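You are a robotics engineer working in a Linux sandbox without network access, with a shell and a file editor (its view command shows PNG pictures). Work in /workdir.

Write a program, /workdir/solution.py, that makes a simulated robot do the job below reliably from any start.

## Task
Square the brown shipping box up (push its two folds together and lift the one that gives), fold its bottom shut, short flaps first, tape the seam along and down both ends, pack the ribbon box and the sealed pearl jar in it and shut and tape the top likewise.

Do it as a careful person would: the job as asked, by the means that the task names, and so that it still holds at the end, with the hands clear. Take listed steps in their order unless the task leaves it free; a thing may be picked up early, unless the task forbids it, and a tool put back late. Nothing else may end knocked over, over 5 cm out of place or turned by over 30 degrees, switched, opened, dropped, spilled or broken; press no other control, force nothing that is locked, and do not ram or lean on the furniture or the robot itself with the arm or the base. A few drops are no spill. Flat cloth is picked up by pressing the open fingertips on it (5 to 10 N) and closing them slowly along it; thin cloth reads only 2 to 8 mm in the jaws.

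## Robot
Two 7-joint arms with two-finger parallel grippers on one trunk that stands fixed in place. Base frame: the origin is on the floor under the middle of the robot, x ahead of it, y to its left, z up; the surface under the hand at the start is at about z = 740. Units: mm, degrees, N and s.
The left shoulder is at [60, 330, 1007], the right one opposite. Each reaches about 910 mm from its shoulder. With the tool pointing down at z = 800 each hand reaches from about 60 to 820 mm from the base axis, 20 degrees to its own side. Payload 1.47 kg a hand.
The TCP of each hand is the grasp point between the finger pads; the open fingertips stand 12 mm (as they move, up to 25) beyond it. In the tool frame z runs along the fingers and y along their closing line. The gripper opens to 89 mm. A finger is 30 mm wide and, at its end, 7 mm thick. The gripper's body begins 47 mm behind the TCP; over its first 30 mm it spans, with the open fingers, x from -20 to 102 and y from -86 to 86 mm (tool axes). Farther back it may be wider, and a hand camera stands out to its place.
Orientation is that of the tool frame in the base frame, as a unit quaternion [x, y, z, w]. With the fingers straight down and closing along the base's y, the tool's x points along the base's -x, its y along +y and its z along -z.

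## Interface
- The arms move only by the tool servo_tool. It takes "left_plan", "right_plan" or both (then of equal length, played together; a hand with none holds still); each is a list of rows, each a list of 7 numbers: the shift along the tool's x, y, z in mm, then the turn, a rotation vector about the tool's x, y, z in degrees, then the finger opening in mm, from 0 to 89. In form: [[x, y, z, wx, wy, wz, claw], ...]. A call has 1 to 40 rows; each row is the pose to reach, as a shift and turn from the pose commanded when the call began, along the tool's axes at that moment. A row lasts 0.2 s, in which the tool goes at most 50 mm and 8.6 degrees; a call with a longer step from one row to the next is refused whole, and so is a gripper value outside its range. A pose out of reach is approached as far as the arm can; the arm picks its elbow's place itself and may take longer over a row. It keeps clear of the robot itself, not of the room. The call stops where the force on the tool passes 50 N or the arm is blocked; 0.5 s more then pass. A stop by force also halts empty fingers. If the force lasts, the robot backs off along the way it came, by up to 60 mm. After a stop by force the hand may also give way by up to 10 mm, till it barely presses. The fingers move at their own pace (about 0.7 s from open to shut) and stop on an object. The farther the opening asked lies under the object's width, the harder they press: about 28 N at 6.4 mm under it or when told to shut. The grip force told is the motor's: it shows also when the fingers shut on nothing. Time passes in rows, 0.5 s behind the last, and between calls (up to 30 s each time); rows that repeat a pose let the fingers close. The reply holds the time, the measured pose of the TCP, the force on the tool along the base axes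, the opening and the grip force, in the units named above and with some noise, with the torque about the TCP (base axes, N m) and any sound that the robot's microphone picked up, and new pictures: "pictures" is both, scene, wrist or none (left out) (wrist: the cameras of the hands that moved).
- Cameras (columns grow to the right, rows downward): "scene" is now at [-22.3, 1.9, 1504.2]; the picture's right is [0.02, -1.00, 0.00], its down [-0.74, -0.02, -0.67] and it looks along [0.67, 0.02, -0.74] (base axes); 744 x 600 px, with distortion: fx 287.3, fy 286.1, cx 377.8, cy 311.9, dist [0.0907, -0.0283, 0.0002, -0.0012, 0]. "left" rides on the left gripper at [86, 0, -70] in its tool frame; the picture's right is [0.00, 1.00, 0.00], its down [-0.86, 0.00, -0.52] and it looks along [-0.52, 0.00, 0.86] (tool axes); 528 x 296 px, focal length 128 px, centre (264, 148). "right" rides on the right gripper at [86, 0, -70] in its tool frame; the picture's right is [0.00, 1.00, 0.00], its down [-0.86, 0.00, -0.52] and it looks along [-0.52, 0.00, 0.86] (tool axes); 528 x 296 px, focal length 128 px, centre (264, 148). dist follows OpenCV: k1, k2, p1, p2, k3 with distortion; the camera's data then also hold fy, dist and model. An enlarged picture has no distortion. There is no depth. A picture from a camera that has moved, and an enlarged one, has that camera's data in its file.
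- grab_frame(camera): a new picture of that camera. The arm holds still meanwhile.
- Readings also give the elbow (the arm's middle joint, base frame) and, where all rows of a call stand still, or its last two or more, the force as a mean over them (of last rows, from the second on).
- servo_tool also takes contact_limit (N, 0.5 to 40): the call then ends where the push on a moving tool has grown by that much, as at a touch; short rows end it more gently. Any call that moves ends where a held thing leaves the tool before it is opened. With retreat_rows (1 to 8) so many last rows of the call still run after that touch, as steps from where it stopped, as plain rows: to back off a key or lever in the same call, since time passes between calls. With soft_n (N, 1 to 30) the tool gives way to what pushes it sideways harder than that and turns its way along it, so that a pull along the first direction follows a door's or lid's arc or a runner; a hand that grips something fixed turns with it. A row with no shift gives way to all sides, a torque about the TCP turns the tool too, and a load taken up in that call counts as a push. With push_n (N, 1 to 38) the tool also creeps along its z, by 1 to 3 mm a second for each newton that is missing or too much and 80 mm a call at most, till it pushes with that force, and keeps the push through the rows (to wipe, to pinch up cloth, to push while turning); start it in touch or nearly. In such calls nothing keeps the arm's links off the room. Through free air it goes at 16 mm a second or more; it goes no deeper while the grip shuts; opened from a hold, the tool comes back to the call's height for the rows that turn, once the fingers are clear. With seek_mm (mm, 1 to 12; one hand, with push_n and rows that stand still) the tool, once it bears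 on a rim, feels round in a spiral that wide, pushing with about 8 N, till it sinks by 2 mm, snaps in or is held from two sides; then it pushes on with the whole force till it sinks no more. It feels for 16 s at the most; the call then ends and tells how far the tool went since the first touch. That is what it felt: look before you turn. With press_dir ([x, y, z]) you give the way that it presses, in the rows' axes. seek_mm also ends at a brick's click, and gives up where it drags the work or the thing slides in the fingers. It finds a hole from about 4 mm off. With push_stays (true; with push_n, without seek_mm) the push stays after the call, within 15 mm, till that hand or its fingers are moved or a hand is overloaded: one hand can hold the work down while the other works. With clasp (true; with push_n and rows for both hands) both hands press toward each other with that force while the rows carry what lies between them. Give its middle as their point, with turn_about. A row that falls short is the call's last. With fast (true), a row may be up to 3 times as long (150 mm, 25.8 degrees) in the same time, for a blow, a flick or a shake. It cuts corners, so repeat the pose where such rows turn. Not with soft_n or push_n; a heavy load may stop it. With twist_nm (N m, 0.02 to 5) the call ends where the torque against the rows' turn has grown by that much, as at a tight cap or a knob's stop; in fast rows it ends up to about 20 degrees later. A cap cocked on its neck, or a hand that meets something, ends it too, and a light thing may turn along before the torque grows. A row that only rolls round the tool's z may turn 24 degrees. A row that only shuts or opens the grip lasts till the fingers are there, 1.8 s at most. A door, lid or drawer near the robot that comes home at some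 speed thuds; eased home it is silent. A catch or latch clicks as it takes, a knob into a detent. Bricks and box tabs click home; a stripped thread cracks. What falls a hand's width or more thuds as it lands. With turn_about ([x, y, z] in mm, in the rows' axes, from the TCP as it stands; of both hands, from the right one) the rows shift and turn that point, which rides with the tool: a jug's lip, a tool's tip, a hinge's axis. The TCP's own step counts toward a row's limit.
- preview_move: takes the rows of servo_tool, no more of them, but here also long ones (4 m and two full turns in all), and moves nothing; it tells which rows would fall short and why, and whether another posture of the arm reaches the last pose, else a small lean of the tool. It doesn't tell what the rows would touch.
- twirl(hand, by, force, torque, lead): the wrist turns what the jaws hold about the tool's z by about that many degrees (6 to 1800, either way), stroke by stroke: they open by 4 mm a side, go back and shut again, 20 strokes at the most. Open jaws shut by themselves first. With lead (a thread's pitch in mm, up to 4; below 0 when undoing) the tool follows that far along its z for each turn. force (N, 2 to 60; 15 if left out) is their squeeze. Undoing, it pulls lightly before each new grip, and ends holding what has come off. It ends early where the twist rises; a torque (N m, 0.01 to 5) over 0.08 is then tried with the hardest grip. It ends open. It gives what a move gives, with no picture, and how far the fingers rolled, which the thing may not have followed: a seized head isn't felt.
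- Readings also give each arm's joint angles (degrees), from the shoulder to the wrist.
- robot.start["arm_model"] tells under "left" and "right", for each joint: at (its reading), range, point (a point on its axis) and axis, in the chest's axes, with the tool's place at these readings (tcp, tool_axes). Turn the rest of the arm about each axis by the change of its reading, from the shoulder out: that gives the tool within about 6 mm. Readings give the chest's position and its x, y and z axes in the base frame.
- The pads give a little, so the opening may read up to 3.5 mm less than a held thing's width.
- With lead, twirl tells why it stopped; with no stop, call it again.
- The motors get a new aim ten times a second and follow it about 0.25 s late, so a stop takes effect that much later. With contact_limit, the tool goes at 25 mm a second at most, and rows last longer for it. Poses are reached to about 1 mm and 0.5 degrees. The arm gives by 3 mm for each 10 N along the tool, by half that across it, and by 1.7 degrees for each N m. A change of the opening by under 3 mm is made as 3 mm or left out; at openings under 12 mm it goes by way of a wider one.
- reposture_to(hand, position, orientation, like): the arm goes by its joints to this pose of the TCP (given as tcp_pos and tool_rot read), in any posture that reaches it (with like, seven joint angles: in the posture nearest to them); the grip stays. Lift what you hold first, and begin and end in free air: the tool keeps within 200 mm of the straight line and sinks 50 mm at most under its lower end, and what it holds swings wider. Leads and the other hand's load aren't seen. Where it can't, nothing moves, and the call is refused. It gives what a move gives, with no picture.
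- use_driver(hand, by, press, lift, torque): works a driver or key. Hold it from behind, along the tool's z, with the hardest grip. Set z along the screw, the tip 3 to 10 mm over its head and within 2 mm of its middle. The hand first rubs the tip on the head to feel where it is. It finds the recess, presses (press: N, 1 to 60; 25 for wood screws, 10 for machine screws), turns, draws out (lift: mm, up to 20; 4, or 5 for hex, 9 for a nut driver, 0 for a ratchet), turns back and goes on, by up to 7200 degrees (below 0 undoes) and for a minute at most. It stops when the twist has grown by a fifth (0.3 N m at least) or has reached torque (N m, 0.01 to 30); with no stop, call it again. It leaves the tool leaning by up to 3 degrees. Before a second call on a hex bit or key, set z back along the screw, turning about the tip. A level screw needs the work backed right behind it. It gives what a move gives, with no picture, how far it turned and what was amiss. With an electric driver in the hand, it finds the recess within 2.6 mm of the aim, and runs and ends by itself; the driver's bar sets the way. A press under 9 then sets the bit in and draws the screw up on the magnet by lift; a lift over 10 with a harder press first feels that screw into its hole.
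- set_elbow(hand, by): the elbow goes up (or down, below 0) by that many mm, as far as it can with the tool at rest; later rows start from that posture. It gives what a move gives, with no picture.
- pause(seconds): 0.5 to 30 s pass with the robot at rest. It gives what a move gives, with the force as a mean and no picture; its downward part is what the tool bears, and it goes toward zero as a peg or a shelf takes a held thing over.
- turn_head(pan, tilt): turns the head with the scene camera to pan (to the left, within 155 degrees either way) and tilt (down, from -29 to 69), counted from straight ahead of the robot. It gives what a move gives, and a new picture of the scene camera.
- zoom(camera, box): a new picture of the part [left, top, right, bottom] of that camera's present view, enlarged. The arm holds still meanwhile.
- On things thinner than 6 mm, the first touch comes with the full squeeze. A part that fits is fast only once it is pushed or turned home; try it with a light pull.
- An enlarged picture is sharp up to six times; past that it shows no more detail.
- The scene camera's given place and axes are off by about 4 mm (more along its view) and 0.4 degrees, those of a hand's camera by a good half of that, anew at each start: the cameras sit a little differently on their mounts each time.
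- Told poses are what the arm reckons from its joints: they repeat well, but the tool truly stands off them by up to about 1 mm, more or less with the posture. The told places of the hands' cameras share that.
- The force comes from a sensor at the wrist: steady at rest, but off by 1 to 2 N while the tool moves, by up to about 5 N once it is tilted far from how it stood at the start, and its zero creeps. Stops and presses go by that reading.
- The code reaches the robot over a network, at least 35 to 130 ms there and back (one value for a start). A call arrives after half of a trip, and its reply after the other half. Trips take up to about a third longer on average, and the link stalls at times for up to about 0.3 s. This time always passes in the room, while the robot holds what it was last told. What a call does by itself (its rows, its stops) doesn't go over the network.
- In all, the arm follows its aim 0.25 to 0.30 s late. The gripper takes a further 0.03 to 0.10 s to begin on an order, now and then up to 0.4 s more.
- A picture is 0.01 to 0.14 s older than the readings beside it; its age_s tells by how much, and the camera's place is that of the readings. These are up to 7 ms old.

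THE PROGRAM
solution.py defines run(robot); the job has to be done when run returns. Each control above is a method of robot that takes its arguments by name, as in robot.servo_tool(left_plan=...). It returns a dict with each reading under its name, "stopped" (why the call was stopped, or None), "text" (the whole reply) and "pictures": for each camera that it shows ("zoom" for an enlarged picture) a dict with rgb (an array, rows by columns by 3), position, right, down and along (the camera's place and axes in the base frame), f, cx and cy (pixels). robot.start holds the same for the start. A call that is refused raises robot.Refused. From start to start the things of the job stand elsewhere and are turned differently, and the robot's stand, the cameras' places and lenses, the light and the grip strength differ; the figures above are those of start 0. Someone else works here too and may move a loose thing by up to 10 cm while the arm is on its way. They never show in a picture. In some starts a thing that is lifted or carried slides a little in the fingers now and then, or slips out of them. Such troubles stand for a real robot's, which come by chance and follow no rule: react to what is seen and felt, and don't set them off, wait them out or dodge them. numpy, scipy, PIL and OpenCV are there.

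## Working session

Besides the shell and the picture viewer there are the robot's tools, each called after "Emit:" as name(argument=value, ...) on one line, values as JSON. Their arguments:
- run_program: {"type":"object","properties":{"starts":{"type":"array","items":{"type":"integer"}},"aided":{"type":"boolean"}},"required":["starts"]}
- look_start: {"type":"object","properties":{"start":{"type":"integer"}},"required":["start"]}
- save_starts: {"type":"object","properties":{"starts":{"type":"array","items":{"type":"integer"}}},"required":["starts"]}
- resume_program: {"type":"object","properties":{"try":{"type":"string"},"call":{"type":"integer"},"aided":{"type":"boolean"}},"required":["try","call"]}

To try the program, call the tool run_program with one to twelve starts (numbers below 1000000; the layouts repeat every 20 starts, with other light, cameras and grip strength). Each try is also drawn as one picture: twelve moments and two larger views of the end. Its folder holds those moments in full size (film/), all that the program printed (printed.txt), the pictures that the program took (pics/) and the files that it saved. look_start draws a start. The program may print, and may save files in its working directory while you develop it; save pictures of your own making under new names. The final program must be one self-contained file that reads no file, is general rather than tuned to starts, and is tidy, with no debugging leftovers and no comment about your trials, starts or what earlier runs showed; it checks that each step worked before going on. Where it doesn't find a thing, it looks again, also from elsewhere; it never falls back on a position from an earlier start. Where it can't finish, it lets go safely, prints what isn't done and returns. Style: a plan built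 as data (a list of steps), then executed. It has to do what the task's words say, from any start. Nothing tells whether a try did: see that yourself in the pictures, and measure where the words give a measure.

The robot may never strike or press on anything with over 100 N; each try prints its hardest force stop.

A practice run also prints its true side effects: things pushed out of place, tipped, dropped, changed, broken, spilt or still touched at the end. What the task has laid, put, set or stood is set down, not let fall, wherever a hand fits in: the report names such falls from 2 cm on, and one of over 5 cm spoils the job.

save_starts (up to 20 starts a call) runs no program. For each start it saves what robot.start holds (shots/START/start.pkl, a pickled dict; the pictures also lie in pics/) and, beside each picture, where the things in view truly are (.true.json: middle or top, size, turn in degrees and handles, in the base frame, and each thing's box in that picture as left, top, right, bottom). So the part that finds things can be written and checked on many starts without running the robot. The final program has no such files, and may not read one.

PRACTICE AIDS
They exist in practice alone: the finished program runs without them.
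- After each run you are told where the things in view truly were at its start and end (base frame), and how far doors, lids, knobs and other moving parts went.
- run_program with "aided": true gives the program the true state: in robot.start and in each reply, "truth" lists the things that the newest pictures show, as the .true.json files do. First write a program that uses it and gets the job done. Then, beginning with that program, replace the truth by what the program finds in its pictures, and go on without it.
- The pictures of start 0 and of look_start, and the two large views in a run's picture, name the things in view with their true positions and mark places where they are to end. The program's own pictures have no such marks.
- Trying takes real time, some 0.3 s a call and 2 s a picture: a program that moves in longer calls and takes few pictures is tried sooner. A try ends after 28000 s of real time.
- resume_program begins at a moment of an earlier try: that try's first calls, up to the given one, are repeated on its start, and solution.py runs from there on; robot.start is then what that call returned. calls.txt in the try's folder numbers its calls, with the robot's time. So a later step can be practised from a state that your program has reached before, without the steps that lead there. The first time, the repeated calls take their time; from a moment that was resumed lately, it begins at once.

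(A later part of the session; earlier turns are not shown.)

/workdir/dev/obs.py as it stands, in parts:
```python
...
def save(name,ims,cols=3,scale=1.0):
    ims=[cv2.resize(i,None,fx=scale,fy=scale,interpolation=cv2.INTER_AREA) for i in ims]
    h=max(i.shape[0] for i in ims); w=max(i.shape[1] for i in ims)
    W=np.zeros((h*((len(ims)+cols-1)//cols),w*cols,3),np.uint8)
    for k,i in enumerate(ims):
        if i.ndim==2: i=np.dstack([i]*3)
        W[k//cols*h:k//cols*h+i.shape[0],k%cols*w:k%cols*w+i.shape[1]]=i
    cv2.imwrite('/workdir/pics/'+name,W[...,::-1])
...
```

View /workdir/pics/behind_all.png

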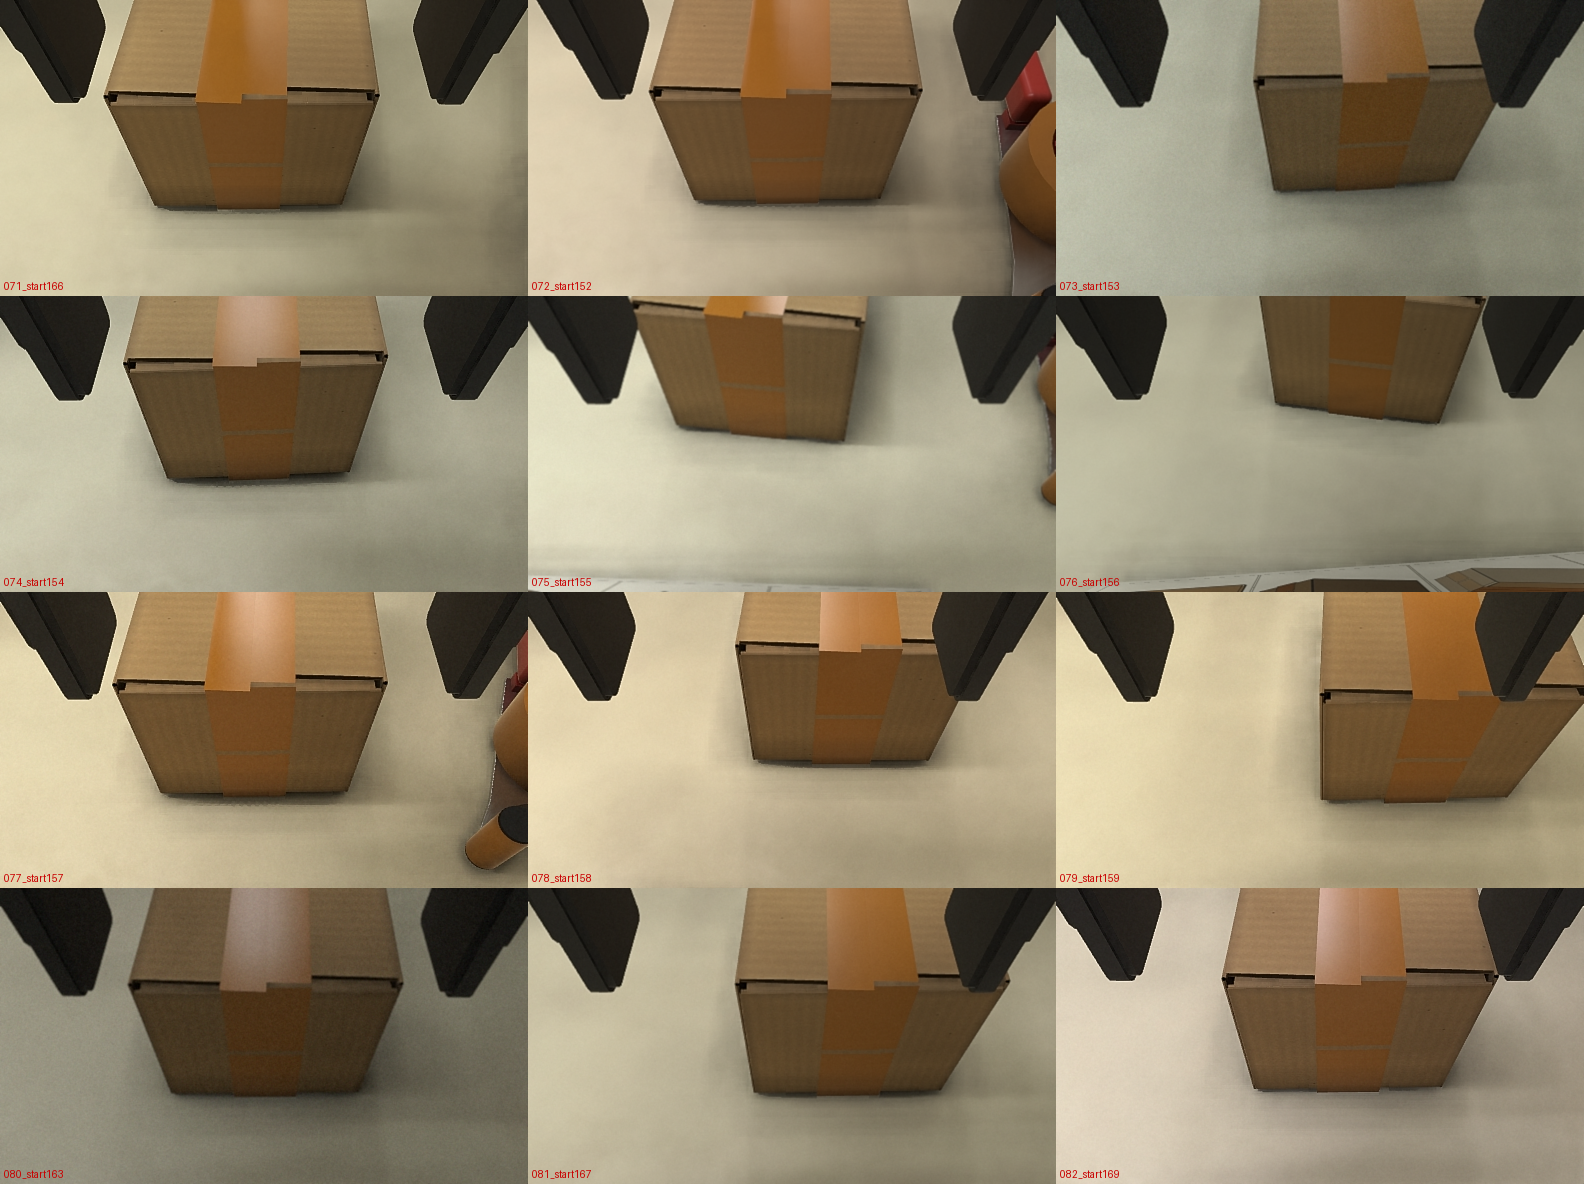

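```bash
cd /workdir && python3 - <<'E'
import glob
from PIL import Image, ImageDraw
W=Image.new('RGB',(1056+620,592*2))
for i,s in enumerate((154,158)):
    P=sorted(glob.glob(f'runs/069_start{s}/pics/*.png'))
    r=[p for p in P if p.endswith('_right.png')][-1]; z=[p for p in P if p.endswith('_zoom.png')][-1]
    print(r,z)
    W.paste(Image.open(r).convert('RGB').resize((1056,592),Image.LANCZOS),(0,592*i))
    W.paste(Image.open(z).convert('RGB').resize((620,500),Image.LANCZOS),(1056,592*i))
W.save('pics/m3.png')
E
for d in runs/069_*/; do echo "== $d"; cut -c1-150 $d/printed.txt; done; cmp solution.py runs/069_start169/solution.py && echo "identical to the tested file"
```

```text
runs/069_start154/pics/381_right.png runs/069_start154/pics/542_zoom.png
runs/069_start158/pics/374_right.png runs/069_start158/pics/534_zoom.png
== runs/069_start152/
The box is packed and taped.
== runs/069_start153/
The box is packed and taped.
== runs/069_start154/
tape the bottom: stopped in row 5 (left hand): the held thing left the tool; the commanded pose is now the measured one
The box is packed and taped.
== runs/069_start155/
pack the ribbon box: stopped in row 5 (right hand): the held thing left the tool; the commanded pose is now the measured one
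The box is packed and taped.
== runs/069_start156/
The box is packed and taped.
== runs/069_start157/
tape the top: the gun has slipped
The box is packed and taped.
== runs/069_start158/
The box is packed and taped.
== runs/069_start159/
pack the ribbon box: the ribbon box is not between the fingers
The box is packed and taped.
== runs/069_start163/
pack the ribbon box: the ribbon box is not between the fingers
The box is packed and taped.
== runs/069_start166/
The box is packed and taped.
== runs/069_start167/
pack the pearl jar: the fingers met something at the pearl jar
tape the top: stopped in row 13 (left hand): the held thing left the tool; the commanded pose is now the measured one
The box is packed and taped.
== runs/069_start169/
fold the bottom's short flaps: stopped in row 23 (left hand): the force on the tool passed its limit at 53 N (the readings are from after the stop); t
The box is packed and taped.
identical to the tested file
```

View /workdir/pics/m3.png

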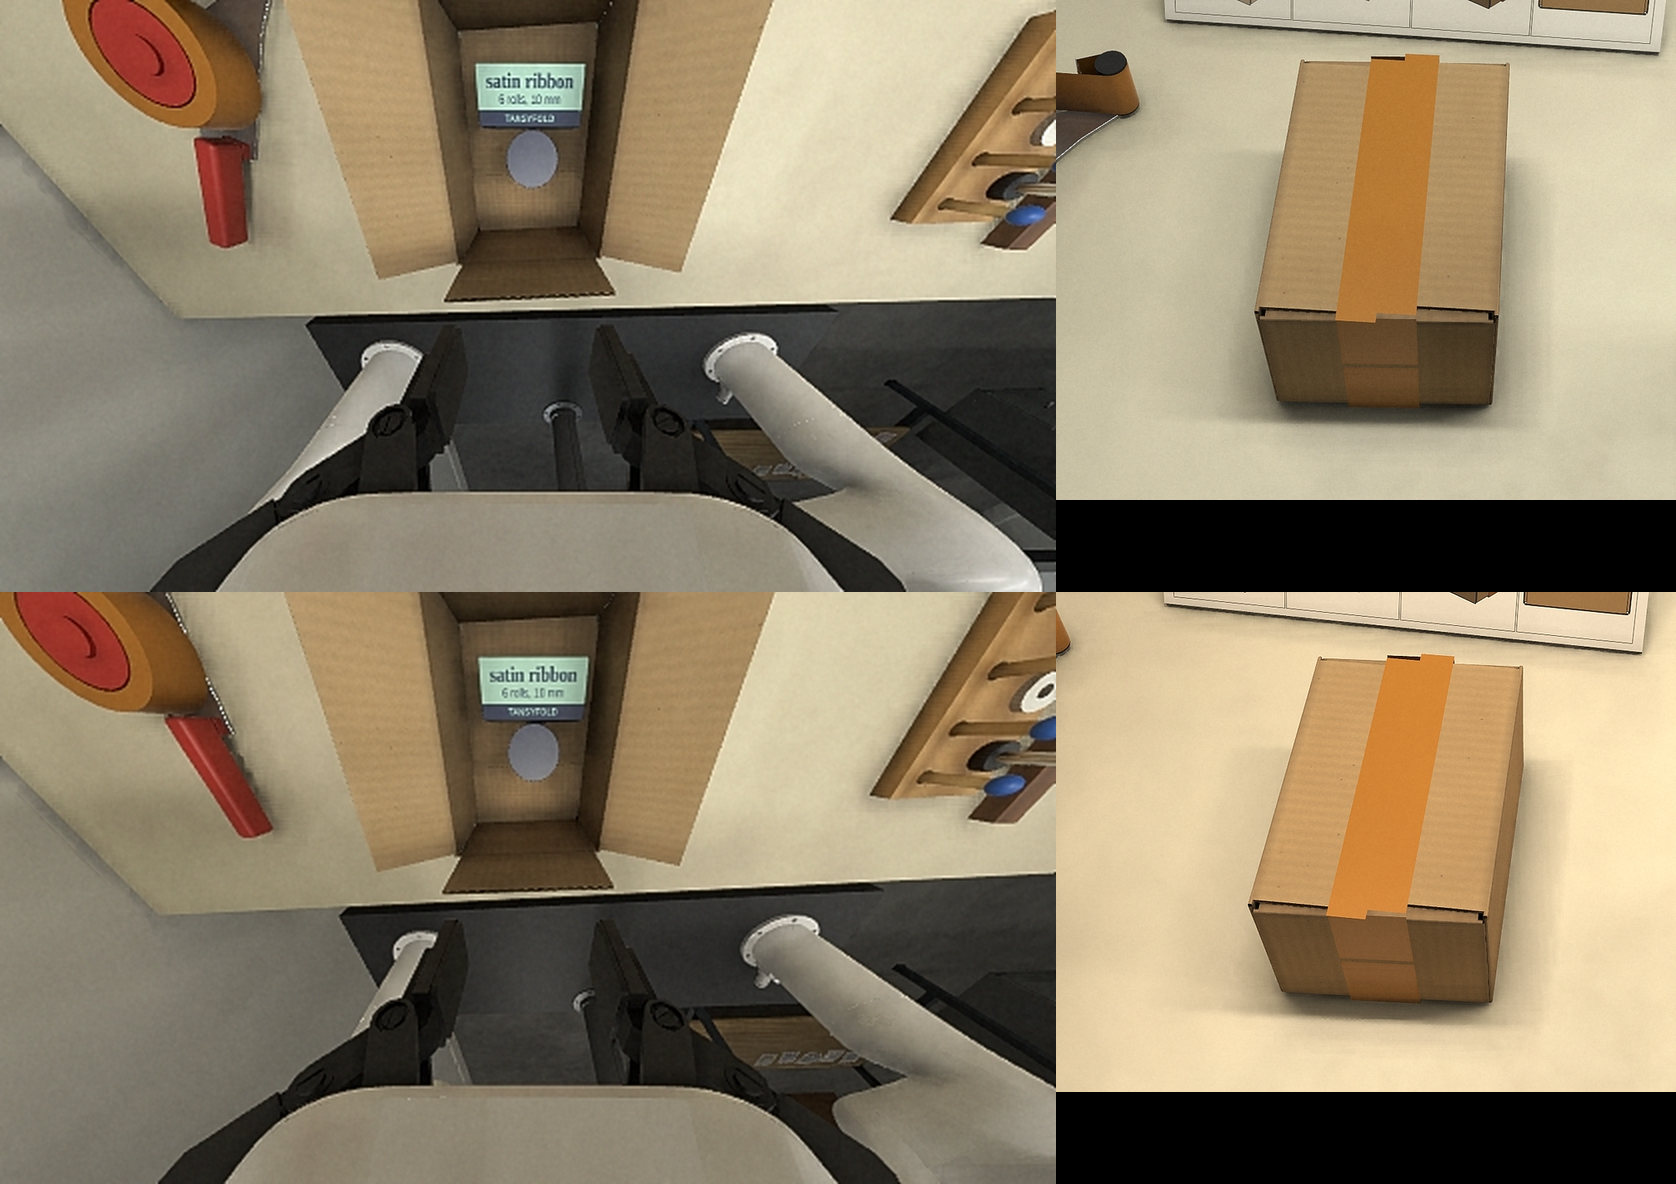

